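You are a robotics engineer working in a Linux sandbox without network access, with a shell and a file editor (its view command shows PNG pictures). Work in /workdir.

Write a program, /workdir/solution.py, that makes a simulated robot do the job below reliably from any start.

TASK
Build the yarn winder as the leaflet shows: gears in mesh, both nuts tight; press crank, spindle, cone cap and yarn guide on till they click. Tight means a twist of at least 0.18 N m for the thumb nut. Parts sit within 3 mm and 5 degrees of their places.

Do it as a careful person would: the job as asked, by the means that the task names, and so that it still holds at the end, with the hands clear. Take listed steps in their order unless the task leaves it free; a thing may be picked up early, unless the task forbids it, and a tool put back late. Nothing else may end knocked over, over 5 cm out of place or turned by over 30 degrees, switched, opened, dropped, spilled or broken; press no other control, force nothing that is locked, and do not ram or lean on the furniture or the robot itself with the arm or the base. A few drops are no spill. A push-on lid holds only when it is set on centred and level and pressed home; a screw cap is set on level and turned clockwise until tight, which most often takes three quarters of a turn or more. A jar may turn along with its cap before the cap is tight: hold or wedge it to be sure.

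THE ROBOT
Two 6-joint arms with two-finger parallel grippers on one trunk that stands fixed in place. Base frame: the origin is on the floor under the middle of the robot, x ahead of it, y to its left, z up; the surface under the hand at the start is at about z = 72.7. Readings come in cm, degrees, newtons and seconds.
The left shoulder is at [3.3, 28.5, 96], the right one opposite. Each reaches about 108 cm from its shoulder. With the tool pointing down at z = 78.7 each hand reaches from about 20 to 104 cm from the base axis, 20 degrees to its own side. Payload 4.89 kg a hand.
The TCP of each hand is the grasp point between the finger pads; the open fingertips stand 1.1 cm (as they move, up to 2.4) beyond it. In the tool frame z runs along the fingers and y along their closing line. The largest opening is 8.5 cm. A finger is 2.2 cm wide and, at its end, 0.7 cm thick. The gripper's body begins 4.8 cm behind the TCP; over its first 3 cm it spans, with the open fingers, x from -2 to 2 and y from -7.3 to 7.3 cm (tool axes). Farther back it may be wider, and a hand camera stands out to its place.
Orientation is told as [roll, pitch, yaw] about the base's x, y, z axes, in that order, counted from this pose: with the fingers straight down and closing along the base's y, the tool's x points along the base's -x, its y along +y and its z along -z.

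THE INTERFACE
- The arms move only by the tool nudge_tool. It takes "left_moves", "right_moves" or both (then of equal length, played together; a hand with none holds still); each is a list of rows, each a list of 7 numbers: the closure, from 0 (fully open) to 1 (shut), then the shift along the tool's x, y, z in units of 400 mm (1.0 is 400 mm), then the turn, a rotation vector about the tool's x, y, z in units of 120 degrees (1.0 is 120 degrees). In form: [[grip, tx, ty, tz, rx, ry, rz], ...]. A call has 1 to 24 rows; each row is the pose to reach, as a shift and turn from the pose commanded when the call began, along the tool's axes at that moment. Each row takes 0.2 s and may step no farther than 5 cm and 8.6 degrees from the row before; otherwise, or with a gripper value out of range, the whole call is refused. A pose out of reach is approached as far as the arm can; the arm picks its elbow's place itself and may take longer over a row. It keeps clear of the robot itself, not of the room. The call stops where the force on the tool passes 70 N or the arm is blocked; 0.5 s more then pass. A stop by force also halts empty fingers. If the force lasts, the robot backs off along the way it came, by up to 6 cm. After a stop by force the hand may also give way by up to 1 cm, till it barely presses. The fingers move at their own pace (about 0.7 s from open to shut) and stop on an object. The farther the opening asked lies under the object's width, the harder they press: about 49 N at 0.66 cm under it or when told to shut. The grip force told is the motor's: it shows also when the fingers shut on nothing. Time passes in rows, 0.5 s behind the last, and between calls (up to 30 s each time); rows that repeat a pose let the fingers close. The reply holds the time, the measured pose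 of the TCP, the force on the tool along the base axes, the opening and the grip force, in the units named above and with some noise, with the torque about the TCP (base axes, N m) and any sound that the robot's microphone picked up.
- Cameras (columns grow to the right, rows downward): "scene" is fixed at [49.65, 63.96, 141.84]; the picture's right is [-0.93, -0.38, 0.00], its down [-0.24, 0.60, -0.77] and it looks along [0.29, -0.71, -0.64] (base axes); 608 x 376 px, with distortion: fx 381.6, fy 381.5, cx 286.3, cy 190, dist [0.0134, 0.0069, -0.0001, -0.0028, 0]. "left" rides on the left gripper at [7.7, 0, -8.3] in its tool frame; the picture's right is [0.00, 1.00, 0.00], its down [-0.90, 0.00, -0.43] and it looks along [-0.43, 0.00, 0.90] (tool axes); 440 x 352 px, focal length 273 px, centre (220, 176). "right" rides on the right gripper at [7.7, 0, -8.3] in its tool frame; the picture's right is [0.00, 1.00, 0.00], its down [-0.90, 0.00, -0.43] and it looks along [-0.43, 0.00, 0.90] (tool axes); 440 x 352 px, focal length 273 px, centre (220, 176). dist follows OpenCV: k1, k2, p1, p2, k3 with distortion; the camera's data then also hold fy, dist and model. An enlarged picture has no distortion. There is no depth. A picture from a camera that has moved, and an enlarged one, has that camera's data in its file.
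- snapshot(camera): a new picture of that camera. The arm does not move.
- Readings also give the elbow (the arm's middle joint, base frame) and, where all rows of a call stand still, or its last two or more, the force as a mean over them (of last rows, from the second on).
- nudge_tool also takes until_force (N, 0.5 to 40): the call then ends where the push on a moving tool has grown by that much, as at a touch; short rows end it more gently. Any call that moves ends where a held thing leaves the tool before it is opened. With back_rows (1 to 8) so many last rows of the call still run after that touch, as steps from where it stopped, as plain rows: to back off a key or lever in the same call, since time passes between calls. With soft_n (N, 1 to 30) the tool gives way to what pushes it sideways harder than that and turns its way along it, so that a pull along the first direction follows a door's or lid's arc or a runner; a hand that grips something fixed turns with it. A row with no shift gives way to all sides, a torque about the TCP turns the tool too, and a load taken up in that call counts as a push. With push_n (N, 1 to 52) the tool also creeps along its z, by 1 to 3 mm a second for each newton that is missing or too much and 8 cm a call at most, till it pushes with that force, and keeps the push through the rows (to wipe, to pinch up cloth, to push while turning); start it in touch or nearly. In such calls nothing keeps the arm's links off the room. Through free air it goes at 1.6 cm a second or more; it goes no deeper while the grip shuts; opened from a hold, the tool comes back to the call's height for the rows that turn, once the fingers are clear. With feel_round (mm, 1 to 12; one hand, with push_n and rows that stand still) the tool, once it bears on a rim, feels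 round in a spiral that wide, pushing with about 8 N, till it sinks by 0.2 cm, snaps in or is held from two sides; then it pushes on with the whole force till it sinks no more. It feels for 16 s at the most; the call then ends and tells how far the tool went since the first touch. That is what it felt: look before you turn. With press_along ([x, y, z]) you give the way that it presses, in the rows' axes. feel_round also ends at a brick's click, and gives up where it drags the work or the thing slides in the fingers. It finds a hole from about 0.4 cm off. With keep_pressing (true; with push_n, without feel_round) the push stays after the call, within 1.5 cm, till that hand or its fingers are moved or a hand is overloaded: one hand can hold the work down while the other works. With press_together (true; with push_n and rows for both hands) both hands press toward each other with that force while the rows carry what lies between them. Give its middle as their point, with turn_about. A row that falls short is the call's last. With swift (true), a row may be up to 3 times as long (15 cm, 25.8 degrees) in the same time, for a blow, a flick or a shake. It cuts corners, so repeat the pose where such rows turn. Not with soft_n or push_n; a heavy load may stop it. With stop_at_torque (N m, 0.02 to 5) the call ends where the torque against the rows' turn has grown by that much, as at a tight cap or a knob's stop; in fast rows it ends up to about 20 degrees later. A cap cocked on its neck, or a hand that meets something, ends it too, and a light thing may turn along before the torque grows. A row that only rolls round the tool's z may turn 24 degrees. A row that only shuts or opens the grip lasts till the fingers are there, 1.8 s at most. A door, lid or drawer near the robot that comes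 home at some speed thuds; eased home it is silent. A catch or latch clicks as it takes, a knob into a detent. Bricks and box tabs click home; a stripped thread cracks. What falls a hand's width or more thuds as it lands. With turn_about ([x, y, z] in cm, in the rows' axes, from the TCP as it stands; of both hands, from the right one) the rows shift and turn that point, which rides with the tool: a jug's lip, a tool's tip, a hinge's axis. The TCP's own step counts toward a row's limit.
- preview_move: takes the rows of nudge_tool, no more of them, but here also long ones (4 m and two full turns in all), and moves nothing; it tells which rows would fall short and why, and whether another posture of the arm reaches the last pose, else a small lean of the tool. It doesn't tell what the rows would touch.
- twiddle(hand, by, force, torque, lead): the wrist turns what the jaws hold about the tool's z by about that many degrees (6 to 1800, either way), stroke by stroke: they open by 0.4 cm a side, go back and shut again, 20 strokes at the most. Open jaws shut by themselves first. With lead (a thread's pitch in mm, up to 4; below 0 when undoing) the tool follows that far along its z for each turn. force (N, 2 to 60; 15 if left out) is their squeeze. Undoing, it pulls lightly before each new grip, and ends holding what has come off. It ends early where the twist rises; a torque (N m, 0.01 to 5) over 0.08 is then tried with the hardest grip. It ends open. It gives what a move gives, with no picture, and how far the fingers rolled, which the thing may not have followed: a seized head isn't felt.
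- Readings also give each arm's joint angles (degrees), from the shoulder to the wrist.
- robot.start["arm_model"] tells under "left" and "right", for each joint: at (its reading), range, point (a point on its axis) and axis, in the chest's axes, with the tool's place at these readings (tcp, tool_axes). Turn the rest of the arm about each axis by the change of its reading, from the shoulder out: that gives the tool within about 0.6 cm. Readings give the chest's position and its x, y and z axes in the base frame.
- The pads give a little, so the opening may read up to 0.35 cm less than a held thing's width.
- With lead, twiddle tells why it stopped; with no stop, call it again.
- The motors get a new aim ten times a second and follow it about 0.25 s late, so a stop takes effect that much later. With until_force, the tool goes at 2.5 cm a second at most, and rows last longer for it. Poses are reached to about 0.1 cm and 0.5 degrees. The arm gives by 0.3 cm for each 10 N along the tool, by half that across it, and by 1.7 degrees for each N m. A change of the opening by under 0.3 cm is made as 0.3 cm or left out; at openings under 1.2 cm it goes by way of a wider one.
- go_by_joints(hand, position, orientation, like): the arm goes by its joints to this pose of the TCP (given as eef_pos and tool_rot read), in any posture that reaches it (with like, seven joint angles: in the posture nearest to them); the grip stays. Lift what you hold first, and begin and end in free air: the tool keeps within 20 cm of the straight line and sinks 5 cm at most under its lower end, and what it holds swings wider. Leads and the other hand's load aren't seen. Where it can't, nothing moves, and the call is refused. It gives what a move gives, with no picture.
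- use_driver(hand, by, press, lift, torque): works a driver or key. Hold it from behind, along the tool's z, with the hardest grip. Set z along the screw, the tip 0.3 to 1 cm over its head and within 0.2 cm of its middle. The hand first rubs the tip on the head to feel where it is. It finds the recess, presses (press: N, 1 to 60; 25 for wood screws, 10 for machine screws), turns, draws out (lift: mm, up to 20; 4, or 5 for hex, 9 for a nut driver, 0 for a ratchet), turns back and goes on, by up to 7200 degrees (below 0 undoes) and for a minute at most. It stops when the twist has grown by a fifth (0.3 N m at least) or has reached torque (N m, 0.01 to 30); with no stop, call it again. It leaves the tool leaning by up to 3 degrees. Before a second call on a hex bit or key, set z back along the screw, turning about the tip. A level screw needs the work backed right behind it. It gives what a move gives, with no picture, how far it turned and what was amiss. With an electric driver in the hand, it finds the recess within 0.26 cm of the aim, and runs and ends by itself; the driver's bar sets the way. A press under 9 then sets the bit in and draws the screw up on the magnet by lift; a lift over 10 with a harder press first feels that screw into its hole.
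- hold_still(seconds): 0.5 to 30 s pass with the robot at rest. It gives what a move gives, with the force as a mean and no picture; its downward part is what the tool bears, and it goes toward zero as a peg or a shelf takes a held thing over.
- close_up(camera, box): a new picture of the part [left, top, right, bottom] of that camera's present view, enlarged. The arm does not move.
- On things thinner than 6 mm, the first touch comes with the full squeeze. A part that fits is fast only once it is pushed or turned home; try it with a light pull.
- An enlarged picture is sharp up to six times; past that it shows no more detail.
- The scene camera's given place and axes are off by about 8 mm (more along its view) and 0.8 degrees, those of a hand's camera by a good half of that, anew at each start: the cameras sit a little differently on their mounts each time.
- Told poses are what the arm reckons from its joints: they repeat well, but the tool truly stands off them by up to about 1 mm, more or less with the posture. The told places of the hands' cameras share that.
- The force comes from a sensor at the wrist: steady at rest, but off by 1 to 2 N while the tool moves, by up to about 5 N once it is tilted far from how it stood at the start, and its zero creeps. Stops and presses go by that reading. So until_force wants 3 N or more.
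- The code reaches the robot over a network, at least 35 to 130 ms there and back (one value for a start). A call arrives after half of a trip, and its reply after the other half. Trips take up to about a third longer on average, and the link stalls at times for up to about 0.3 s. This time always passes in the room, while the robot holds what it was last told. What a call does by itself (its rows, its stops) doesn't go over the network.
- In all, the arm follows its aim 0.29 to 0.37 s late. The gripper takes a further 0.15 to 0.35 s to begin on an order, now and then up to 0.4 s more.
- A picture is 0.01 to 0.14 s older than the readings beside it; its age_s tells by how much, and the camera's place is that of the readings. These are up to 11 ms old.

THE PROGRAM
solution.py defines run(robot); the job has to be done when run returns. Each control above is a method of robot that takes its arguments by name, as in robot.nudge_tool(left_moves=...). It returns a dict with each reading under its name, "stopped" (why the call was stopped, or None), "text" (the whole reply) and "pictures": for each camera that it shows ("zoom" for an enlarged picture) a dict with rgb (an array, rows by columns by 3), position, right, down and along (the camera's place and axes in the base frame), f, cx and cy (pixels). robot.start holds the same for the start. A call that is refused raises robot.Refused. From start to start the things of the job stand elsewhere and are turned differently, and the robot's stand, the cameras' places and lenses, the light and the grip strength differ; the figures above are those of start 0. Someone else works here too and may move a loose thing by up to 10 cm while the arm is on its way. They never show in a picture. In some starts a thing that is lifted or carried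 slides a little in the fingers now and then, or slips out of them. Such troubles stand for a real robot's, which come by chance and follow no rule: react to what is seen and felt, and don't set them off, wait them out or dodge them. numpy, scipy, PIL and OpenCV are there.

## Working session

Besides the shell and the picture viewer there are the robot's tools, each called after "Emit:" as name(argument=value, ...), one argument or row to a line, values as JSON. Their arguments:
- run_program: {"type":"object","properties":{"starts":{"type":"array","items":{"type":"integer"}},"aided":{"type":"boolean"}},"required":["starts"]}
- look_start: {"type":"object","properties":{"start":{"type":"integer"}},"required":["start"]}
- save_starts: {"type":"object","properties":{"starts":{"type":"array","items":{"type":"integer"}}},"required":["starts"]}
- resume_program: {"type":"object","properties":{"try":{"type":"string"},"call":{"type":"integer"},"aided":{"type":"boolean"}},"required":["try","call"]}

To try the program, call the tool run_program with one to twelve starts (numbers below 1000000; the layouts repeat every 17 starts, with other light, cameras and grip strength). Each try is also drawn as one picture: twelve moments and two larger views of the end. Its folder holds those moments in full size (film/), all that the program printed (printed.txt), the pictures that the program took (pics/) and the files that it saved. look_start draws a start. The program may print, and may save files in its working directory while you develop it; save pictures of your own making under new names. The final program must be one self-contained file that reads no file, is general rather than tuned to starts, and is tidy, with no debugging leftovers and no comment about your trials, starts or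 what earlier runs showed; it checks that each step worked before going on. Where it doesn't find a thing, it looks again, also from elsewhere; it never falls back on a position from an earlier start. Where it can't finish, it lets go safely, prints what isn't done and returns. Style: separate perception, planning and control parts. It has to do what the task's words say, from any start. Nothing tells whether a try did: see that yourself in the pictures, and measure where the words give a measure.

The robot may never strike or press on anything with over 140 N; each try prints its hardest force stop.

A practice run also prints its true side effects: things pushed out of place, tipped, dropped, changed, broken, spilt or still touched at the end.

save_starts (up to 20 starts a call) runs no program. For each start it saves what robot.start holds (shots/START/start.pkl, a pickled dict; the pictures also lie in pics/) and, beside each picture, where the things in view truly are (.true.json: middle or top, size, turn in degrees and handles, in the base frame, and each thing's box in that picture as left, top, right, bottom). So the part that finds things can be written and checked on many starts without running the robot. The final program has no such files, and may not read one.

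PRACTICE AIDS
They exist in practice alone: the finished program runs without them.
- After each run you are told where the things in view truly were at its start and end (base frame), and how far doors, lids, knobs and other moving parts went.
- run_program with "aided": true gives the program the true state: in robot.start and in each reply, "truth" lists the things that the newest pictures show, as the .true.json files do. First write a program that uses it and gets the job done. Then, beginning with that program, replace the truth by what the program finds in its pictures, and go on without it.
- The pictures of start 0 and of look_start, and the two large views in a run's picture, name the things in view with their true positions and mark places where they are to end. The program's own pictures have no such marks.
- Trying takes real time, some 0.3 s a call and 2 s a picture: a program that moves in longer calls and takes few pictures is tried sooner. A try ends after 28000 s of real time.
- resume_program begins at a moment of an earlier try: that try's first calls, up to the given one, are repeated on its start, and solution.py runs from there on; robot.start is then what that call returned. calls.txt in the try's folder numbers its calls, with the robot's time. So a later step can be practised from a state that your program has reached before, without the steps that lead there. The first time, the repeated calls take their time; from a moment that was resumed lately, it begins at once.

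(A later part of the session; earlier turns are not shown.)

```bash
cd /workdir && cat src/30_find.py src/50_arm.py
```

```text
# ---------------------------------------------------------------------------
# Perception: colours and search
# ---------------------------------------------------------------------------

BOARD_COLOUR = np.array([0.79, 1.0, 0.83])
# For each paint: its hue, how far that may be off, and its least saturation.
PAINTS = {"red": (356, 13, 0.22), "blue": (220, 20, 0.3), "purple": (270, 24, 0.25),
          "yellow": (52, 11, 0.3), "orange": (22, 10, 0.5), "brass": (46, 11, 0.35),
          "wood": (34, 14, 0.22), "green": (140, 50, 0.09)}
# Scores from which a match is worth a second look, is believed, and needs no second look.
POSSIBLE, LIKELY, SURE = 0.42, 0.5, 0.66
LOOSELY, STANDING = (0.7, 0.7, 0.7, 6, 6, 6), (1, 1, 1, 0.01, 0.01, 5)


def likeness(rgb, paint, balance=1.0, glare=0.0):
    """How much each pixel looks like a paint, from 0 to 1; white glare counts as `glare`."""
    bright = np.clip((rgb.min(axis=-1) - 190) / 40, 0, 1)
    burnt = np.clip((rgb[..., 0] - 242) / 8, 0, 1)
    rgb = (rgb * (balance + (1 - balance) * bright[..., None]) + 4).astype(np.float32)
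    hue, saturation, value = cv2.split(cv2.cvtColor(rgb / 255, cv2.COLOR_RGB2HSV))

    def over(amount, limit, softness):
        return np.clip(0.5 + (amount - limit) / softness, 0, 1)

    if paint == "black":
        match = over(0.04 + 0.12 * value, saturation * value, 0.04)
        match *= np.maximum(over(0.36, value, 0.25), glare)
    elif paint == "white":
        match = over(0.15, saturation, 0.08) * over(value, 0.38, 0.3)
    else:
        middle, span, least = PAINTS[paint]
        if middle < 60:
            middle, span, least = middle + 8 * burnt, span + 8 * burnt, least * (1 - 0.3 * burnt)
        match = over(span, np.abs(wrap(hue - middle)), 0.8 * span) * over(saturation, least, least / 2)
    return np.maximum(match, glare * bright).astype(np.float32)


def white_balance(view):
    """The gains that give the board its own colour."""
    colour = np.median(view.soft[likeness(view.soft, "green") > 0.5], axis=0)
    return np.nan_to_num(BOARD_COLOUR * colour[1] / colour, nan=1.0)


def guess_winder(views):
    """Roughly where the base stands, as a gap in the middle of the green board, and how
    well the pictures agree with that."""
    xs, ys = np.arange(20, 140, 0.5), np.arange(-100, 100, 0.5)
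    grid = np.dstack([*np.meshgrid(xs, ys), np.full((len(ys), len(xs)), TABLE_HEIGHT + 1)])
    green = np.zeros(grid.shape[:2], np.float32)
    for view in views:
        pixels = view.project(grid)
        shows = view.frames(pixels)
        green[shows & (green == 0)] = -1
        green[shows & (likeness(view.sample(pixels), "green") > 0.5)] = 1
    patch = np.dstack(np.meshgrid(*[np.arange(-50, 50.1, 0.5)] * 2))
    guesses = []
    for yaw in range(-140, -39, 2):
        local = patch @ turn(Z, yaw)[:2, :2]
        outside, from_base = off_board(local), (np.abs(local) - BASE_HALF).max(axis=-1)
        pattern = np.select([from_base < 0, from_base < 3, outside < 0, outside < 3], [-4, 3, 1, -1])
        score = cv2.filter2D(green, -1, pattern.astype(np.float32), borderType=cv2.BORDER_CONSTANT)
        place = grid[np.unravel_index(np.argmax(score), score.shape)]
        guesses.append((pose(place, turn(Z, yaw)), score.max() / np.abs(pattern).sum()))
    return max(guesses, key=lambda guess: guess[1])


def off_board(points):
    """How far points of the winder frame lie outside the board's edge."""
    return (np.abs(np.asarray(points)[..., :2] - BOARD_MIDDLE) - BOARD_HALF).max(axis=-1)


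def blobs(view, part, scale, searched, count):
    """The pixels within `searched` where a spot of the part's size and paint stands out most."""
    radius = part.girth * scale
    match = likeness(view.soft, part.paint, view.balance, 0.5 if part.size < 6 else 0)
    inner = cv2.GaussianBlur(np.dstack([np.sqrt(view.soft), match]), (0, 0), 0.45 * radius)
    around = np.array([np.roll(inner, step, (0, 1))
                       for step in circle(2 * radius, 0, 8)[:, :2].round().astype(int)])
    contrast = np.sort(np.linalg.norm((around - inner)[..., :3], axis=-1), axis=0)[:3].mean(axis=0)
    paint = np.maximum(0, inner[..., 3] - 0.5 * around[..., 3].mean(axis=0))
    score = searched * contrast / (contrast + 3) * (0.2 + paint)
    for _ in range(count):
        _, best, _, pixel = cv2.minMaxLoc(score)
        if best < 0.13:
            return
        yield best, pixel
        cv2.circle(score, pixel, int((1.2 + 0.3 * part.size) * scale), 0, -1)


def agreement(part, frame, view):
    """How well a pose agrees with a picture, from 0 to 1: the edges have to show, on
    every side, and the colour has to be right."""
    _, pixels, normals = view.outline(part.shape, frame)
    solid = view.silhouette(part.shape, frame, 0.25)
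    rows, columns = np.nonzero(solid)
    inside = np.column_stack([columns, rows]) * 4 + 1.5
    middle = carry(frame, part.middle)
    depth = length(middle - view.eye) - min(part.size / 2, 1)
    shows = view.shows(view.eye + depth * view.rays(inside))
    if shows.sum() < 10 or len(pixels) < 20:
        return 0.0
    offsets, strength = view.edges_near(pixels, normals, 5)
    near = np.exp(-0.5 * (offsets / max(1.4, 0.035 * view.scale_at(middle))) ** 2)
    seen = (strength * near).max(axis=1)
    outward = normals * np.sign(((pixels - pixels.mean(axis=0)) * normals).sum(1, keepdims=True))
    sides = circle(1, 0, 12)[:, :2] @ outward.T > 0.9
    weakest = ((sides @ seen + 0.5 * seen.mean()) / (sides.sum(axis=1) + 1)).min()
    colours = view.sample(inside[None, shows])
    paints = np.array(part.shape.paints)[solid[rows, columns][shows] - 1]
    share = sum(likeness(colours[:, paints == paint], paint, view.balance, 0.7).sum()
                for paint in set(paints)) / len(paints)
    framed = view.frames(view.project(carry(frame, part.shape.skin))).mean()
    return (0.55 * seen.mean() + 0.45 * weakest) * min(1.0, 0.3 + share) * min(1.0, 0.2 + framed)


def attitudes(part, yaw, any_way):
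    """The ways in which a part may lie: at rest on a level top, or leaning on something."""
    ups = [Z] + part.rests
    if any_way:
        ups = [turn(Z, spin) @ up for up in tilted(*range(20, 180, 20))
               for spin in np.arange(0, 360, 360 if part.round else 30 / up[0])]
    for up in ups:
        level = abs(up[2]) > 0.999
        span = (1 if part.round else part.period) if level else 360
        for spin in np.arange(0, span, 10 if level else 20 if any_way else 15):
            yield turn(Z, yaw + spin) @ swing(up, Z)


def rough_poses(part, view, point, floor, turns):
    """Lays the part in each attitude on the floor near a point and slides it over the
    picture; gives the poses at which it matches, the best first."""
    shrink = min(1.0, (36 + 2 * part.size) / (part.size * view.scale_at(point)))
    small = cv2.resize(view.soft, tuple((view.size * shrink).round().astype(int).tolist()),
                       interpolation=cv2.INTER_AREA)
    dx, dy = (cv2.Sobel(small, cv2.CV_32F, a, 1 - a) / 4 for a in (1, 0))
    layers = []
    for angle in np.arange(8) * np.pi / 8:
        across = ((dx * np.cos(angle) + dy * np.sin(angle)) ** 2).sum(axis=2)
        whole = (dx * dx + dy * dy).sum(axis=2) + (8 + 0.15 * small.mean(axis=2)) ** 2
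        layers.append(cv2.GaussianBlur((across / whole) ** 2, (0, 0), 0.7))
    paints = sorted(set(part.shape.paints))
    layers += [likeness(small, paint, view.balance, 0.7) for paint in paints]
    reach = int((0.8 + 0.4 * part.size) * shrink * view.scale_at(point))
    layers = np.pad(np.array(layers, np.float32), [(0, 0)] + [(reach, reach + 1)] * 2)
    windows = np.lib.stride_tricks.sliding_window_view(layers, [2 * reach + 1] * 2, (1, 2))
    layer_of = 8 + np.array([paints.index(paint) for paint in [part.paint] + part.shape.paints])
    bare = copy.copy(view)
    bare.screens = []
    aim, poses = view.project(point), []
    for axes in turns:
        height = floor - ((part.shape.corners - part.middle) @ axes[2]).min()
        frame = pose(view.on_level(aim, height) - axes @ part.middle, axes)
        _, pixels, normals = bare.outline(part.shape, frame)
        solid = view.silhouette(part.shape, frame, shrink)
        fringe = (cv2.dilate(solid, np.ones((7, 7))) > 0) & (solid == 0)
        if len(pixels) < 15 or not fringe.any():
            continue
        direction = np.round(np.arctan2(normals[:, 1], normals[:, 0]) * 8 / np.pi).astype(int) % 8
        taps = ((1.0, direction, *((pixels + 0.5) * shrink).astype(int).T[::-1]),
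                (0.6, layer_of[solid[solid > 0]], *np.nonzero(solid)),
                (-0.6, layer_of[solid[fringe]], *np.nonzero(fringe)))
        score = 0
        for weight, layer, row, column in taps:
            some = np.linspace(0, len(layer) - 1, 110).astype(int)
            score = score + weight * windows[layer[some], row[some], column[some]].mean(axis=0)
        _, best, _, shift = cv2.minMaxLoc(score)
        middle = view.on_level(aim + (np.array(shift) - reach) / shrink, height)
        poses.append((best, pose(middle - axes @ part.middle, axes)))
    return [frame for _, frame in sorted(poses, key=lambda entry: -entry[0])]


def refine(part, frame, views, doubt, spread):
    """Fits a part from a pose that is nearly right; it also finds a gear's teeth and the
    side on which the yarn guide's hook is open."""
    spins = np.array([0, 0.25, -0.25, 0.5]) * part.period if 0 < part.period < 90 else [0]
    spins = [0, 180] if part is GUIDE else spins
    fit = max((fit_edges(part.shape, spun(frame, spin), views, doubt, spread) for spin in spins),
              key=lambda fit: fit.support)
    fit.score = float(np.mean([agreement(part, fit.frame, view) for view in views]))
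    return fit


def merit(fit):
    """Ranks the fits of one part: of two that agree alike, more edges tell more."""
    return fit.score + max(0, fit.score - 0.3) * fit.count ** 0.5


def recognise(part, view, point, floor, yaw):
    """The poses that a part may have near a point of a picture, the best first."""
    fits = [Fit(pose(point))]
    for any_way in (False, True) if part.rests else (False,):
        leaning = 0
        for frame in rough_poses(part, view, point, floor, attitudes(part, yaw, any_way)):
            level = part.round and abs(frame[2, 2]) > 0.999
            leaning += not level
            if level or leaning <= 4:
                fits.append(refine(part, frame, [view], 0.1 + 0.025 * part.size, LOOSELY))
        fits.sort(key=merit, reverse=True)
        if not (0.12 if part.size > 6 else 0.35) < fits[0].score < SURE:
            break
    return fits


def examine(part, frame, views, floor, yaw):
    """Fits a part, thought to lie at a pose, to pictures from several places."""
    def fit_from(start):
        return refine(part, slide_into_place(part.shape, start, views, 0.8), views, 0.15, LOOSELY)

    fits = [fit_from(frame)]
    if fits[0].score < SURE + 0.05:
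        guesses = recognise(part, views[-1], carry(frame, part.middle), floor, yaw)
        fits += [fit_from(guess.frame) for guess in guesses[:3] if guess.score > 0.25]
    fit = max(fits, key=merit)
    if part is SLEEVE and fit.frame[2, 2] < 0:
        fit.frame = fit.frame @ pose(2 * part.middle, turn(X, 180))
    if fit.frame[2, 2] > 0.99 and abs(fit.frame[2, 3] - floor) < 0.4:
        level = turned_about(fit.frame, carry(fit.frame, part.middle), swing(fit.frame[:3, 2], Z))
        level[2, 3] = (level[2, 3] + floor) / 2
        standing = refine(part, level, views, 0.1, (1, 1, 0.002, 0.01, 0.01, 5))
        if standing.score > fit.score - 0.08:
            return standing
    return fit


def fit_near(shape, frame, view, doubt, spin, lifts=(0,)):
    """Fits an upright shape that may be off by `doubt` sideways and by `spin` in its turn."""
    starts = [shifted(spun(frame, angle), lift * Z) for lift in lifts for angle in range(-spin, spin + 1, 2)]
    starts = [slide_into_place(shape, start, [view], doubt, (doubt, doubt, 0.01)) for start in starts]
    return max((fit_edges(shape, start, [view], 0.4, STANDING) for start in starts),
               key=lambda fit: fit.support)


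def fit_pads(opening, tool, views):
    """Where the finger pads seem to be, in the tool's frame."""
    pads, fit = pad_shape(opening), Fit(tool)
    for view in views:
        view.screens = []
    for doubt in (1.5, 0.3):
        start = slide_into_place(pads, fit.frame, views, doubt)
        fit = fit_edges(pads, start, views, 0.1, (1, 1, 1, 0.6, 0.6, 0.6), tool)
    return Fit(inverse(tool) @ fit.frame, fit.support)


def searched_area(view, board):
    """The pixels that show the table round the board, clear of the hand and the leaflet."""
    pixels = np.dstack(np.meshgrid(*map(np.arange, view.size)))
    spots = carry(inverse(board), view.on_level(pixels, board[2, 3] + 1))
    x, y = spots[..., 0], spots[..., 1]
    hand = cv2.dilate(view.silhouette(*view.screens[0]), np.ones((25, 25))) > 0
    leaflet = (y > 21) & (np.abs(x - 2.5) < 27)
    on_table = (off_board(spots) < 16) & (y > -24)
    return on_table & view.frames(pixels, 12) & (pixels[..., 1] < 255) & ~hand & ~leaflet


def fit_held(part, frame, grip, view):
    """The pose of a part in the fingers, and whether it has slid; `grip` lies where the
    pads hold it and has the tool's axes."""
    inside = inverse(grip) @ frame
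    held = Group([(part.shape, inside)])
    still = fit_edges(held, grip, [view], 0.08, (0.03, 0.05, 0.02, 0.3, 0.15, 2))
    spread, slid = (0.4, 0.06, 0.4, 5 if part in (CONE, PLATE) else 0.5, 5, 4), []
    for pitch in (0, -8, 8, -20, 20) if still.support < 0.55 else (0,):
        start = slide_into_place(held, grip @ pose(axes=turn(Y, pitch)), [view], 0.8, spread)
        slid.append(fit_edges(held, start, [view], 0.25, spread))
    slid = max(slid, key=lambda fit: fit.support)
    has_slid = slid.support > max(still.support + 0.1, 0.4)
    return (slid if has_slid else still).frame @ inside, has_slid


def fit_spin(part, seat, view):
    """By how much a part is turned on its seat."""
    fits = [fit_edges(part.shape, spun(seat, spin), [view], 0.25, (0.05, 0.05, 0.02, 0.1, 0.1, 8))
            for spin in range(0, 360, 5)]
    return bearing((inverse(seat) @ max(fits, key=lambda fit: fit.support).frame)[:3, 0])


def fit_on_post(part, seat, travel, view):
    """The pose of a part that should have gone down its post to a seat."""
    fits = [refine(part, shifted(seat, height * Z), [view], 0.12, (0.02, 0.02, 0.1, 0.4, 0.4, 8))
            for height in np.arange(0, travel + 0.3, 0.4)]
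    best = max(fits, key=lambda fit: fit.support)
    return best if best.support > fits[0].support + 0.08 else fits[0]


# ---------------------------------------------------------------------------
# Control: one arm
# ---------------------------------------------------------------------------

PINCH = 0.66
NUT_PLAY = 0.55
HARDEST_PRESS = 54.0
THREAD_PITCH = 0.125
TIGHT = 0.26


class Load:
    """A part in the fingers: its pose in the tool's frame, and how it is held."""

    def __init__(self, part, inside, move):
        self.part, self.inside = part, inside
        self.width, self.play, self.contact = move.width, move.play, move.contact


class Arm:
    """An arm with its gripper, its camera and its latest readings."""

    def __init__(self, robot, side):
        self.robot, self.side = robot, side
        self.mount, self.balance = CAMERA_MOUNT, 1.0
        self.load, self.sounds = None, ""
        self.read(robot.start)
        self.asked, self.free_force = self.opening, self.force

    def read(self, reply):
        angles = reply[self.side + "_tool_rot"]
        self.tool = pose(reply[self.side + "_eef_pos"],
                         Rotation.from_euler("xyz", angles, degrees=True).as_matrix() @ downward(0))
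        self.force = np.array(reply[self.side + "_wrist_force"], float)
        self.opening = reply[self.side + "_opening"]
        self.squeeze = reply[self.side + "_grasp_force"]
        self.stopped = reply.get("stopped")
        self.sounds += str(reply.get("heard") or "")

    @property
    def push(self):
        """The force of what the hand touches."""
        return self.force - self.free_force

    @property
    def holds(self):
        return self.squeeze > 6 and self.opening > self.asked + 0.03

    @property
    def clicked(self):
        return "snap" in self.sounds or "click" in self.sounds

    def play(self, poses, openings=None, **options):
        """Runs through tool poses, a row each; tells why it was stopped, if it was."""
        openings = [self.asked] * len(poses) if openings is None else openings
        for first in range(0, len(poses), 24):
            rows, back = [], inverse(self.tool)
            for tool, opening in zip(poses[first:first + 24], openings[first:]):
                motion = motion_of(back @ tool)
                rows.append(np.r_[np.clip(1 - opening / FULL_OPENING, 0, 1), motion[:3] / 40,
                                  np.degrees(motion[3:]) / 120].tolist())
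            try:
                self.read(self.robot.nudge_tool(**{self.side + "_moves": rows}, **options))
            except self.robot.Refused as refusal:
                raise Trouble(f"a move was refused: {refusal}") from refusal
            self.asked = opening
            if self.load and not self.holds:
                raise Trouble(f"the {self.load.part.name} has left the fingers")
            if self.stopped:
                break
        return self.stopped

    def glide(self, goal, step, **options):
        return self.play(straight_way(self.side, self.tool, goal, step), **options)

    def rest(self):
        """Lets the arm come to rest in free air."""
        self.read(self.robot.hold_still(seconds=0.5))
        self.free_force = self.force

    def settle(self, goal):
        """Takes up the last bit by which a pose was missed; short steps overshoot."""
        for _ in range(2):
            miss = motion_of(inverse(self.tool) @ goal)
            if length(miss[:3]) < 0.07 and length(miss[3:]) < np.radians(0.7):
                return
            self.play([self.tool @ small_motion(miss / 2)])

    def set_jaws(self, opening):
        self.play([self.tool], [opening])

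    def release(self):
        load, self.load = self.load, None
        self.set_jaws(load.width + load.play)

    def lower(self, depth, force=7):
        """Goes straight down; tells whether it met something."""
        return bool(self.glide(shifted(self.tool, -depth * Z), 0.2, until_force=force))

    def tug(self):
        """Lifts the held part a little; if it doesn't come along, goes back and tells so."""
        start = self.tool
        self.glide(shifted(start, 0.5 * Z), 0.25)
        is_fast = self.push[2] < -4.5
        if is_fast:
            self.glide(shifted(start, self.yield_to(self.push)), 0.25)
        return is_fast

    def yield_to(self, force):
        """How far the arm gives under a force."""
        along = self.tool[:3, 2]
        return 0.015 * (force + (force @ along) * along)

    def ease(self):
        """Gives way until the hand barely presses."""
        for _ in range(4):
            if length(self.push) < 3:
                return
            self.glide(shifted(self.tool, self.yield_to(self.push)), 1.0)

    def feel_for_hole(self):
        """Feels round in a spiral, pushing lightly down, till the held part sinks."""
        self.play([self.tool], push_n=9, feel_round=4, press_along=(-self.tool[2, :3]).tolist())

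    def wiggle(self, point, angle):
        """Turns the held part about the upright through a point."""
        self.glide(turned_about(self.tool, point, turn(Z, angle)), 1.0)

    def press(self, depth, hardest=HARDEST_PRESS):
        """Pushes straight down, ever harder, till something clicks or `depth` is used up."""
        lowest = self.tool[2, 3] - depth
        for _ in range(30):
            if self.clicked or self.push[2] > hardest or self.tool[2, 3] < lowest:
                break
            if self.play([shifted(self.tool, self.yield_to(self.push * [0.7, 0.7, 0] - 8 * Z))]):
                break
        self.ease()
        return self.clicked

    def roll_to(self, roll, shift=0 * Z, **options):
        """Turns the hand about its own axis to an angle of its last joint."""
        angle = roll - posture(self.side, self.tool)[1]
        shares = np.linspace(0, 1, 2 + int(abs(angle) / 23))[1:]
        return self.play([shifted(spun(self.tool, share * angle), share * shift) for share in shares],
                         **options)

    def run_nut_down(self, arc, width, turns):
        """Turns a nut stroke by stroke; tells whether it began to resist within `turns`."""
        first, last = arc
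        lead, back = THREAD_PITCH * (last - first) / 360 * Z, 0 * Z
        for _ in range(int(turns * 360 / (last - first)) + 1):
            self.roll_to(first, back)
            self.set_jaws(width - 0.4)
            resists = self.roll_to(last, -lead, stop_at_torque=0.12)
            gripped, back = self.holds, lead + self.yield_to(self.push * [0.5, 0.5, 0])
            self.set_jaws(width + NUT_PLAY)
            if not gripped:
                raise Trouble("the nut is not between the fingers")
            if resists:
                return True
        return False

    def tighten_nut(self):
        """Twists a nut home; tells whether the torque for a tight nut was reached."""
        self.read(self.robot.twiddle(hand=self.side, by=45, lead=10 * THREAD_PITCH, torque=TIGHT))
        self.asked = self.opening
        return "torque asked" in (self.stopped or "")

    def view_of(self, picture, screens):
        screens = [(hand_shape(self.opening), self.tool), *screens]
        return View(picture, self.tool @ self.mount, screens, self.balance)

    def snapshot(self):
        return self.view_of(self.robot.snapshot(camera=self.side)["pictures"][self.side], [])

    def close_up(self, point, span, screens=()):
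        """An enlarged picture, `span` cm wide, round a point."""
        local = carry(inverse(self.tool @ self.mount), point)
        scale = FOCAL / max(local[2], 1)
        half = PICTURE_SIZE / 2 * np.clip(span * scale / PICTURE_SIZE[0], 0.168, 0.995)
        middle = np.clip(local[:2] * scale + PICTURE_SIZE / 2, half, PICTURE_SIZE - half)
        box = np.r_[middle - half, middle + half].tolist()
        reply = self.robot.close_up(camera=self.side, box=box)
        return self.view_of(reply["pictures"]["zoom"], screens)
```

```bash
cd /workdir && cat src/15_parts.py src/20_vision.py; cat dev/hooks.py
```

```text
# ---------------------------------------------------------------------------
# The kit
# ---------------------------------------------------------------------------

TABLE_HEIGHT = 72.7
BOARD_MIDDLE, BOARD_HALF, BOARD_THICKNESS = np.array([0, -1.5]), np.array([39.4, 17.9]), 0.8
BASE_HALF, DECK = np.array([13.8, 5.5]), 2.4
STUDS, CRANK_THROW = (-11.5, 7.8), 4.5
LARGE_AXLE, IDLER_AXLE, SMALL_AXLE, GUIDE_SOCKET = -5.99, -0.19, 3.61, 11.8

# A stretch of a part that the fingers can close across: where its axis stands, from
# which height to which it runs, and how wide it is at these two ends.
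Handle = namedtuple("Handle", "x low high widths")


class Part:
    """A kind of part.

    `period` is the turn about its axis after which it looks the same (0 if it is round);
    `grip_period` is the same for the stretch that the fingers take.
    `rests` tells, in its own axes, which way is up when it lies other than upright.
    """

    def __init__(self, name, shape, handles=(), period=0.0, rests=(), fixing="slide"):
        self.name, self.shape, self.handles = name, shape, handles
        self.period, self.rests, self.fixing = period, [unit(up) for up in rests], fixing
        self.paint = shape.paints[0]
        low, high = shape.corners.min(axis=0), shape.corners.max(axis=0)
        self.middle = (low + high) / 2
        self.size = 2 * np.linalg.norm(shape.corners - self.middle, axis=1).max()
        self.round, self.grip_period = period < 90, period
        self.girth = 0.85 * high[1]


def tilted(*angles):
    return [turn(Y, angle) @ Z for angle in angles]


def gear(name, count, height, paint, rests):
    tip, root = count / 8 + 0.23, count / 8 - 0.28
    shape = Shape(0.2).lathe([(root, 0), (root, 1.2)], paint, smooth=(0, 1))
    shape.lathe([(1.1, 1.2), (1.1, height - 0.15), (0.95, height)], paint, smooth=(1,))
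    shape.teeth(count, [(root, 0.19), (tip - 0.22, 0.165), (tip, 0.06)], 1.2, paint)
    shape.ring(0.425, height).ring(0.425, 0)
    part = Part(name, shape, [Handle(0, 0, 1.2, (2 * tip, 2 * tip))], 360 / count, tilted(*rests))
    if height > 3:
        part.handles, part.grip_period = [Handle(0, 1.2, height - 0.15, (2.2, 2.2))], 0
    return part


def base_shape():
    shape = Shape(0.25).box([*-BASE_HALF, 0], [*BASE_HALF, DECK], edges=False)
    rim = [(*BASE_HALF * signs, DECK) for signs in ((-1, -1), (1, -1), (1, 1), (-1, 1))]
    for start, end in zip(rim, rim[1:] + rim[:1]):
        shape.line(start, end)
    for x, top in ((STUDS[0], 6.4), (LARGE_AXLE, 6.6), (IDLER_AXLE, 5.5), (SMALL_AXLE, 6.6),
                   (STUDS[1], 6.4)):
        shape.lathe([(0.4, DECK), (0.4, top - 0.15), (0.3, top)], None, (x, 0), smooth=(0, 1))
    return shape.ring(0.545, DECK, (GUIDE_SOCKET, 0))


def plate_shape():
    shape = Shape(0.25).box([-11.1, -2, 0], [11.1, 2, 0.8], "wood")
    for x, radius in ((STUDS[0], 0.47), (LARGE_AXLE, 1.19), (IDLER_AXLE, 0.49), (SMALL_AXLE, 1.19),
                      (STUDS[1], 0.47)):
        for height in (0, 0.8):
            shape.ring(radius, height, (x - np.mean(STUDS), 0))
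    return shape


def sleeve_shape():
    profile = [(0.85, 0), (0.895, 0.05), (0.895, 1.75), (0.85, 1.8)]
    return Shape(0.1).lathe(profile, "black", smooth=(1, 2)).ring(0.44, 1.8).ring(0.44, 0)


def nut_shape():
    knurl = [(1.39, 0.4), (1.47, 0.48), (1.47, 1.32), (1.39, 1.4)]
    shape = Shape(0.12).lathe([(0.8, 0), (0.8, 0.4)], "brass").lathe(knurl, "brass", smooth=(1, 2))
    return shape.ring(0.43, 1.4).ring(0.43, 0)


def crank_shape():
    hub = [(1.51, 0), (1.6, 0.08), (1.6, 1.72), (1.54, 1.8)]
    knob = [(0.63, 0.93), (0.93, 1.72), (0.93, 3.68), (0.6, 4.23)]
    shape = Shape().lathe(hub, "black", smooth=(1, 2)).ring(1.22, 0)
    shape.box([-5.44, -0.71, 0.06], [-1.4, 0.71, 0.93], "black")
    return shape.lathe(knob, "wood", (-CRANK_THROW, 0), smooth=(1, 2))


def spindle_shape():
    shape = Shape().lathe([(1.6, 0), (1.6, 1.6)], "white").lathe([(2.8, 1.6), (2.8, 2.2)], "white")
    return shape.lathe([(0.5, 2.2), (0.5, 10.0), (0.4, 10.2)], "white", smooth=(1,)).ring(1.22, 0)


def cone_shape():
    return Shape().lathe([(2.2, 0), (1.45, 6.8)], "purple").ring(0.55, 6.8).ring(0.55, 0)


def cap_shape():
    profile = [(0.96, 0), (1.1, 0.19), (1.1, 1.36), (0.98, 1.6)]
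    return Shape(0.1).lathe(profile, "orange", smooth=(1, 2)).ring(0.53, 0)


def guide_shape():
    shape = Shape().lathe([(0.4, 0), (0.5, 0.15), (0.5, 1.2)], "wood", smooth=(1,))
    shape.lathe([(0.9, 1.2), (0.9, 7.4), (0.49, 7.95)], "wood", smooth=(1,))
    angles = np.radians(np.linspace(-45, 228, 30))
    shape.wire(np.column_stack([0 * angles, 0.89 * np.cos(angles), 12.45 + 0.89 * np.sin(angles)]),
               0.15)
    shape.wire(np.linspace([0, 0.08, 11.45], [0, 0.55, 11.75], 12), 0.15)
    shape.wire(np.linspace([0, 0, 8.1], [0, 0, 11.2], 20), 0.15)
    return shape.prism((0, 0), 7.95, 11.3, radii=(0.2, 0.2)).prism((0, 0), 11.3, 13.5, (0.2, 1.2))


BASE = Part("base", base_shape())
BLOCK = Shape().box([-2.5, -2.5, -0.4], [2.5, 2.5, 1.2])
GUIDE_IN_BLOCK = Part("yarn guide", guide_shape().box(*BLOCK.corners[[0, -1]], "wood"))
BOARD = Shape().box([*BOARD_MIDDLE - BOARD_HALF, -3], [*BOARD_MIDDLE + BOARD_HALF, 0], edges=False)
LEAFLET = Shape().box([-28, 0, 5.5], [33, 15, 29.5], edges=False)
LEAFLET_PLACE = pose([0, 18.5, 0], turn(X, -25))
RAILS = Shape().box([-7.5, -2.9, -1.2], [-6.4, 2.6, 0]).box([6.4, -2.9, -1.2], [7.5, 2.6, 0])
LARGE_GEAR = gear("large gear", 28, 5.35, "red", (124, 180))
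IDLER_GEAR = gear("idler gear", 18, 1.7, "yellow", (90, 162, 180))
SMALL_GEAR = gear("small gear", 12, 5.35, "blue", (99, 180))
SLEEVE = Part("spacer sleeve", sleeve_shape(), [Handle(0, 0, 1.8, (1.8, 1.8))], 0, tilted(90))
PLATE = Part("bridge plate", plate_shape(), [Handle(x, 0, 0.8, (4, 4)) for x in (0, -3.5, 3.5)], 360)
NUT = Part("thumb nut", nut_shape(), [Handle(0, 0.45, 1.35, (2.95, 2.95))], 0, tilted(90, 180),
           "screw")
CRANK = Part("crank", crank_shape(),
             [Handle(0, 0, 1.8, (3.2, 3.2)), Handle(-CRANK_THROW, 1.6, 3.7, (1.9, 1.9))], 360,
             [(0.146, 0.989, 0), (0.146, -0.989, 0), (-0.4, 0, -0.91)], "click")
SPINDLE = Part("spindle", spindle_shape(), [Handle(0, 2.2, 10, (1, 1))], 0, tilted(106, 53), "click")
CONE = Part("yarn cone", cone_shape(), [Handle(0, 0, 6.8, (4.4, 2.9))], 0, tilted(96.3, 180))
CAP = Part("cone cap", cap_shape(), [Handle(0, 0.1, 1.4, (2.2, 2.2))], 0, tilted(90, 180), "click")
GUIDE = Part("yarn guide", guide_shape(), [Handle(0, 1.2, 7.4, (1.8, 1.8))], 360,
             [heading(spin) for spin in (0, 40, 140, 180, 220, 320)], "click")

# The leaflet's steps: the part, its seat along the base and over the board, and how far
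# it travels on its post or in its socket.
Step = namedtuple("Step", "part x height travel")
STEPS = [
    Step(LARGE_GEAR, LARGE_AXLE, DECK, 4.2),
    Step(IDLER_GEAR, IDLER_AXLE, DECK, 3.1),
    Step(SMALL_GEAR, SMALL_AXLE, DECK, 4.2),
    Step(SLEEVE, STUDS[0], DECK, 4.0),
    Step(SLEEVE, STUDS[1], DECK, 4.0),
    Step(PLATE, np.mean(STUDS), 4.2, 3.55),
    Step(NUT, STUDS[0], 5.0, 1.4),
    Step(NUT, STUDS[1], 5.0, 1.4),
    Step(CRANK, LARGE_AXLE, 6.8, 0.95),
    Step(SPINDLE, SMALL_AXLE, 6.8, 0.95),
    Step(CONE, SMALL_AXLE, 9.0, 8.0),
    Step(CAP, SMALL_AXLE, 15.85, 1.15),
    Step(GUIDE, GUIDE_SOCKET, 1.2, 1.2),
]
# How far over its seat a part may be felt or seen and still count as put on, by its fixing.
SEAT_PLAY = {"slide": 0.45, "click": 0.55, "screw": 1.15}
THICKNESS = {IDLER_GEAR: 1.7, SLEEVE: 1.8, NUT: 1.4, CRANK: 1.8, CAP: 1.6}
# The height at which fingertips can press on a part from above.
TOPS = {CRANK: 1.8, SPINDLE: 10.2, CAP: 1.6, GUIDE: 13.5}
# Parts that the kit keeps in a holder: what to look for, the holder, and where to look first.
HOLDERS = [(PLATE, PLATE, RAILS, (0, 11.5, 1.2)), (GUIDE, GUIDE_IN_BLOCK, BLOCK, (33, 11, 0.4))]
MESHES_WITH = {IDLER_GEAR: LARGE_GEAR, SMALL_GEAR: IDLER_GEAR}


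# ---------------------------------------------------------------------------
# Perception: pictures and edge fitting
# ---------------------------------------------------------------------------

class View:
    """A picture with its camera, and the things known to stand in its way."""

    def __init__(self, picture, camera=None, screens=(), balance=1.0):
        self.rgb = np.asarray(picture["rgb"])
        axes = np.column_stack([picture["right"], picture["down"], picture["along"]])
        self.camera = pose(picture["position"], axes) if camera is None else camera
        self.balance = balance
        self.focal = picture["f"]
        self.centre = np.array([picture["cx"], picture["cy"]], float) - 0.5
        self.size = np.array(self.rgb.shape[1::-1])
        self.screens = list(screens)
        self.soft = cv2.GaussianBlur(self.rgb.astype(np.float32), (0, 0), 1.0)

    @property
    def eye(self):
        return self.camera[:3, 3]

    def project(self, points):
        local = (np.asarray(points) - self.eye) @ self.camera[:3, :3]
        return self.focal * local[..., :2] / np.maximum(local[..., 2:], 0.5) + self.centre

    def rays(self, pixels):
        flat = (np.asarray(pixels, float) - self.centre) / self.focal
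        return unit(np.concatenate([flat, np.ones_like(flat[..., :1])], -1)) @ self.camera[:3, :3].T

    def on_level(self, pixels, height):
        rays = self.rays(pixels)
        return self.eye + rays * (height - self.eye[2]) / np.minimum(rays[..., 2:], -0.05)

    def scale_at(self, point):
        """Pixels to a cm."""
        return self.focal / max((point - self.eye) @ self.camera[:3, 2], 1.0)

    def frames(self, pixels, margin=2):
        return np.all((pixels >= margin) & (pixels < self.size - 1 - margin), axis=-1)

    def sample(self, pixels):
        pixels = pixels.astype(np.float32)
        return cv2.remap(self.soft, pixels[..., 0], pixels[..., 1], cv2.INTER_LINEAR,
                         borderMode=cv2.BORDER_REPLICATE)

    def shows(self, points):
        """Which of the points are in the picture with nothing known in front of them."""
        shows = self.frames(self.project(points))
        for screen, place in self.screens:
            back = inverse(place)
            shows[shows] = ~screen.hides(carry(back, points[shows]), carry(back, self.eye), -0.03)
        return shows

    def outline(self, shape, frame):
        """The shape's edge points that show: own coordinates, pixels and normals."""
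        own, tangents = shape.edges_from(carry(inverse(frame), self.eye))
        shows = self.shows(carry(frame, own))
        own, tangents = own[shows], tangents[shows]
        pixels = self.project(carry(frame, own))
        along = self.project(carry(frame, own + 0.01 * tangents)) - pixels
        return own, pixels, unit(along[:, ::-1] * [1, -1])

    def silhouette(self, shape, frame, shrink=1.0):
        """For each pixel, of the picture shrunk by a factor, which solid shows there (from 1)."""
        canvas = np.zeros((self.size[::-1] * shrink).round().astype(int), np.uint8)
        solids = [carry(frame, solid) for solid in shape.solids]
        for index in np.argsort([-length(solid.mean(axis=0) - self.eye) for solid in solids]):
            corners = ((self.project(solids[index]) + 0.5) * shrink - 0.5) * 16
            cv2.fillConvexPoly(canvas, cv2.convexHull(corners.astype(np.int32)), int(index) + 1, shift=4)
        return canvas

    def edges_near(self, pixels, normals, reach):
        """The strongest steps in colour along each normal: their offsets and strengths."""
        offsets = np.arange(-reach - 2, reach + 3)
        track = pixels[:, None] + offsets[:, None] * normals[:, None]
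        aside = (normals[:, ::-1] * [1.2, -1.2])[:, None]
        colour = (self.sample(track - aside) + self.sample(track + aside)) / 2
        step = np.linalg.norm(colour[:, 2:] - colour[:, :-2], axis=2)
        before, here, after = step[:, :-2], step[:, 1:-1], step[:, 2:]
        peak = (here > before) & (here >= after)
        place = offsets[2:-2] + 0.5 * (before - after) / np.minimum(before - 2 * here + after, -1e-6)
        faint = 5 + 0.06 * colour[:, 2:-2].mean(axis=2)
        strength = peak * here ** 2 / (here ** 2 + faint ** 2)
        best = np.argsort(-strength, axis=1)[:, :6]
        strength = np.take_along_axis(strength, best, 1)
        return np.where(strength > 0, np.take_along_axis(place, best, 1), 0), strength

    def best_shift(self, pixels, normals, reach):
        """The shift in pixels, up to `reach`, that lays the most points on edges."""
        stride = max(1, int(np.ceil(reach / 22)))
        blurred = cv2.GaussianBlur(self.soft, (0, 0), 0.5 * stride)
        dx, dy = (cv2.Sobel(blurred, cv2.CV_32F, a, 1 - a) * np.sqrt(stride) / 4 for a in (1, 0))
        pad = reach + stride + 1
        tensor = np.pad(np.dstack([(dx * dx).sum(2), 2 * (dx * dy).sum(2), (dy * dy).sum(2)]),
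                        ((pad, pad), (pad, pad), (0, 0)))
        pick = np.linspace(0, len(pixels) - 1, min(len(pixels), 300)).astype(int)
        (u, v), (nx, ny) = pixels[pick].round().astype(int).T + pad, normals[pick].T
        score = 0
        for a, b, mix in zip(u, v, np.column_stack([nx * nx, nx * ny, ny * ny])):
            energy = tensor[b - reach:b + reach + 1:stride, a - reach:a + reach + 1:stride] @ mix
            score = score + energy / (energy + 300)
        row, column = np.unravel_index(np.argmax(score), score.shape)
        return np.array([column, row]) * stride - reach


def pixel_rates(view, frame, own, normals):
    """How fast edge points move along their normals with a small motion of their frame."""
    to_camera = inverse(view.camera) @ frame
    local = carry(to_camera, own)
    depth = local[:, 2:]
    push = np.hstack([normals, -(normals * local[:, :2]).sum(1, keepdims=True) / depth])
    push = (view.focal / depth * push) @ to_camera[:3, :3]
    return np.hstack([push, np.cross(own, push)])


class Fit:
    """A fitted pose, how many of its edge points should show and the share of them that do."""

    def __init__(self, frame, support=0.0, count=0):
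        self.frame, self.support, self.count, self.score = frame, support, count, support


def slide_into_place(shape, frame, views, doubt, spread=None):
    """Shifts a pose, by up to `doubt`, to where its outline matches best."""
    spread = np.full(3, doubt) if spread is None else np.array(spread[:3])
    normal, pull = np.diag((0.03 / spread) ** 2), np.zeros(3)
    for view in views:
        own, pixels, normals = view.outline(shape, frame)
        if len(own) < 15:
            continue
        middle = own.mean(axis=0)
        scale = view.scale_at(carry(frame, middle))
        shift = view.best_shift(pixels, normals, int(doubt * scale) + 2)
        rates = pixel_rates(view, frame, np.array([middle, middle]), np.eye(2))[:, :3] / scale
        normal += rates.T @ rates
        pull += rates.T @ shift / scale
    return frame @ pose(np.linalg.solve(normal, pull))


def fit_edges(shape, frame, views, doubt=0.2, spread=(1, 1, 1, 10, 10, 10), anchor=None):
    """Refines a pose so that the shape's edges fall on the pictures' edges.

    `doubt` is how far off an edge may be at first; `spread` tells how far the pose is
    expected from `anchor`, along and about its own axes.
    """
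    anchor = frame if anchor is None else anchor
    prior = np.diag(1 / np.r_[spread[:3], np.radians(spread[3:])] ** 2)
    fit = Fit(frame)
    for width in np.geomspace(doubt, 0.025, 4):
        matches = []
        for view in views:
            own, pixels, normals = view.outline(shape, frame)
            if len(own) >= 10:
                scale = view.scale_at(carry(frame, own.mean(axis=0)))
                blur = max(0.9, 0.6 * width * scale)
                offsets, strength = view.edges_near(pixels, normals, int(2.5 * blur) + 2)
                offsets += (pixels * normals).sum(1, keepdims=True)
                matches.append((view, own, normals, offsets, strength, blur, scale))
        if not matches:
            return fit
        for _ in range(5):
            information, pull, seen = np.zeros((6, 6)), np.zeros(6), []
            for view, own, normals, offsets, strength, blur, scale in matches:
                miss = offsets - (view.project(carry(frame, own)) * normals).sum(1, keepdims=True)
                belief = strength * np.exp(-0.5 * (miss / blur) ** 2)
                belief /= belief.sum(axis=1, keepdims=True) + 0.15
                belief *= min(1, 60 / len(own)) / (0.4 ** 2 + (0.012 * scale) ** 2)
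                rates = pixel_rates(view, frame, own, normals)
                information += rates.T @ (belief.sum(axis=1, keepdims=True) * rates)
                pull += rates.T @ (belief * miss).sum(axis=1)
                near = np.exp(-0.5 * (miss / max(1.2, 0.025 * scale)) ** 2)
                seen.append((strength * near).max(axis=1))
            pull -= prior @ motion_of(inverse(anchor) @ frame)
            frame = frame @ small_motion(np.linalg.solve(information + prior, pull))
        fit = Fit(frame, float(np.concatenate(seen).mean()), sum(map(len, seen)))
    return fit



# ======================= development hooks (not part of the final program) =======================
import pickle,time,traceback,builtins
np.set_printoptions(suppress=True,precision=2,linewidth=170)
TN={'spindle':'cone spindle'}
class Rec:
    def __init__(s,r):s.r=r;s.start=r.start;s.Refused=r.Refused;s.truth=[];s.t=0;s.n=0;s.np=0;s.log=[]
    def __getattr__(s,n):
        def f(**k):
            s.n+=1
            try:r=getattr(s.r,n)(**k)
            except s.r.Refused as e:
                s.log.append((n,k,str(e)));print('REFUSED',n,e);raise
            s.t=r.get('time_s',s.t);s.reply=r
            if r.get('pictures'):s.truth=r.get('truth',[]);s.np+=1
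            q={a:b for a,b in r.items() if a!='text'}
            q['pictures']={c:dict(p,rgb=cv2.imencode('.png',p['rgb'])[1]) for c,p in (r.get('pictures') or {}).items()}
            s.log.append((n,k,q))
            st=r.get('stopped')
            if st and 'changed by as much' not in st or r.get('heard') or 'feel_round' in k:print('      ~',n,(st or '').partition('): ')[2].split(';')[0] or st,r.get('heard') or '',[b for a,b in r.items() if not a.startswith(('left_','right_','chest','time','text','truth','pic','stopped','heard')) and 'joints allow' not in a])
            return r
        return f
R=None;T0=time.time()
def print(*a):
    with open('dbg.txt','a') as f:builtins.print('%4d %4d'%(R.t,R.n),*a,file=f)
    if str(a[0]).startswith(('Giving','END')):builtins.print(R.n,*a)
def vs(part,F):
    m=carry(F,part.middle);ts=[t for t in R.truth if t['name']==TN.get(part.name,part.name) and 'centre' in t]
    out='at %s tilt %.1f'%(carry(inverse(BLD.scene.winder),F[:3,3]),angle_between(F[:3,2],Z))
    if ts:
        t=min(ts,key=lambda t:length(m-t['centre']));out+=' | err %s truetilt %s'%(m-t['centre'],t['tilt'])
        if part.period:out+=' dyaw %.1f'%wrap(bearing(F[:3,0])-t['yaw'],part.period)
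    return out
def overlay(v,shape,F,name):
    im=v.rgb.copy()
    for x,y in v.outline(shape,F)[1].round().astype(int):im[y:y+2,x:x+2]=(0,255,255)
    cv2.imwrite('o_%04d_%s.jpg'%(R.n,name.replace(' ','_')),im[...,::-1])
def after(owner,name):
    def deco(g):
        f=owner[name] if isinstance(owner,dict) else getattr(owner,name)
        def w(*a,**k):
            r=f(*a,**k)
            try:g(r,*a,**k)
            except Exception:traceback.print_exc()
            return r
        owner.__setitem__(name,w) if isinstance(owner,dict) else setattr(owner,name,w)
    return deco
G_=globals()
@after(G_,'examine')
def _(r,part,frame,views,*a):
    CASES.append(('examine',part.name,frame,[v.tag['n'] for v in views],a,r.frame))
    print('  examine',part.name,'%.2f'%r.score,vs(part,r.frame))
    for i,v in enumerate(views):overlay(v,part.shape,r.frame,'ex%d_'%i+part.name)
@after(G_,'fit_pads')
def _(r,*a):print('  pads %.2f'%r.support)
@after(G_,'fit_held')
def _(r,part,frame,grip,view):
    CASES.append(('held',part.name,frame,[view.tag['n']],grip,r[0]))
    m=motion_of(inverse(grip)@r[0]@inverse(frame)@grip)
    print('  held',part.name,'SLID' if r[1] else '','%.2f'%fit_edges(part.shape,r[0],[view],.03,[.001]*6).support,m[:3],np.degrees(m[3:]),vs(part,r[0]).partition('|')[2]);overlay(view,part.shape,r[0],'held_'+part.name)
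@after(G_,'fit_on_post')
def _(r,part,seat,travel,view):CASES.append(('seat',part.name,seat,[view.tag['n']],travel,r.frame));print('  seat',part.name,'%.2f'%r.support,vs(part,r.frame));overlay(view,part.shape,r.frame,'seat_'+part.name)
@after(G_,'fit_spin')
def _(r,part,seat,view):print('  spin %.1f'%r,vs(part,spun(seat,r)));overlay(view,part.shape,spun(seat,r),'spin')
@after(G_,'plan_move')
def _(m,scene,thing,step,*a):print('  plan',thing.part.name,m.side,'lean %d'%angle_between((thing.frame@m.tool)[:3,2],-Z),'w %.1f+%.1f'%(m.width,m.play),'seat' if m.stage is None else 'stage %s tilt %d'%(carry(inverse(scene.board),m.stage[:3,3]).round(),angle_between(m.stage[:3,2],Z)))
@after(Scene,'note')
def _(r,sc,t):print('  note',t.part.name,'%.2f'%t.score,vs(t.part,t.frame),'' if t in sc.loose else 'DROPPED')
@after(Scene,'move_winder')
def _(r,s,F):
    if not BLD.base_is_known:print('  base',F[:3,3],'%.2f'%bearing(F[:3,0]),'%.2f'%LASTFIT.support,[(t['centre'],t['yaw']) for t in R.truth if t['name']=='winder base'])
@after(Scout,'survey')
def _(r,s,spot,parts,depth):print(' surveyed',carry(inverse(s.scene.board),spot)[:2].round(),len(parts),depth,'pics',R.np)
@after(Builder,'aim')
def _(r,s,arm,goal):print('  aim',r[:3,3]-goal[:3,3],'%.2f %d'%(LASTFIT.support,LASTFIT.count))
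@after(G_,'fit_edges')
def _(r,*a):
    global LASTFIT;LASTFIT=r
@after(Arm,'view_of')
def _(r,arm,*a):r.tag=dict(n=R.n,camera=r.camera,tool=arm.tool,opening=arm.opening,balance=arm.balance,winder=BLD.scene.winder,seated=[(p.name,f) for p,f in BLD.scene.seated],fixtures=[f for _,f in BLD.scene.fixtures]);VIEWS[R.n]=r.tag
VIEWS={};CASES=[]
@after(Builder,'thread_on')
def _(r,s,arm,step,goal,tool):print('  threaded',r,arm.tool[:3,3]-tool[:3,3],arm.push)
@after(Builder,'close_on')
def _(r,s,arm,grasp,move):print('  grip',arm.opening,arm.squeeze,arm.tool[:3,3]-grasp[:3,3])
@after(Arm,'wiggle')
def _(r,arm,p,a):print('  wiggle',a)
_press=Arm.press
def press(arm,*a):
    k=len(R.log);z=arm.tool[2,3];r=_press(arm,*a)
    print('  press',r,' '.join('%.2f/%d'%(q[arm.side+'_eef_pos'][2]-z,q[arm.side+'_wrist_force'][2]) for n,a,q in R.log[k:]));return r
Arm.press=press
@after(Arm,'run_nut_down')
def _(r,arm,arc,*a):print('  nut down',r,np.array(arc))
@after(Builder,'__init__')
def _(r,s,robot):
    global BLD;BLD=s
_step=Builder.do_step
def do_step(s,step):
    STATES[R.n]=dict(board=s.scene.board,winder=s.scene.winder,loose=[(t.part.name,t.frame,t.score) for t in s.scene.loose],seated=[(p.name,f) for p,f in s.scene.seated],fixtures=[f for _,f in s.scene.fixtures],arms={k:(a.mount,a.balance) for k,a in s.arms.items()})
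    print('STEP',step.part.name);_step(s,step)
Builder.do_step=do_step;STATES={}
_run=run
def run(robot):
    global R;R=Rec(robot)
    try:_run(R)
    except Exception:print('END CRASH',traceback.format_exc())
    finally:
        print('END real',int(time.time()-T0),'pics',R.np)
        pickle.dump((R.start,R.log),open('log.pkl','wb'));pickle.dump(STATES,open('states.pkl','wb'));pickle.dump((VIEWS,CASES),open('cases.pkl','wb'))
```

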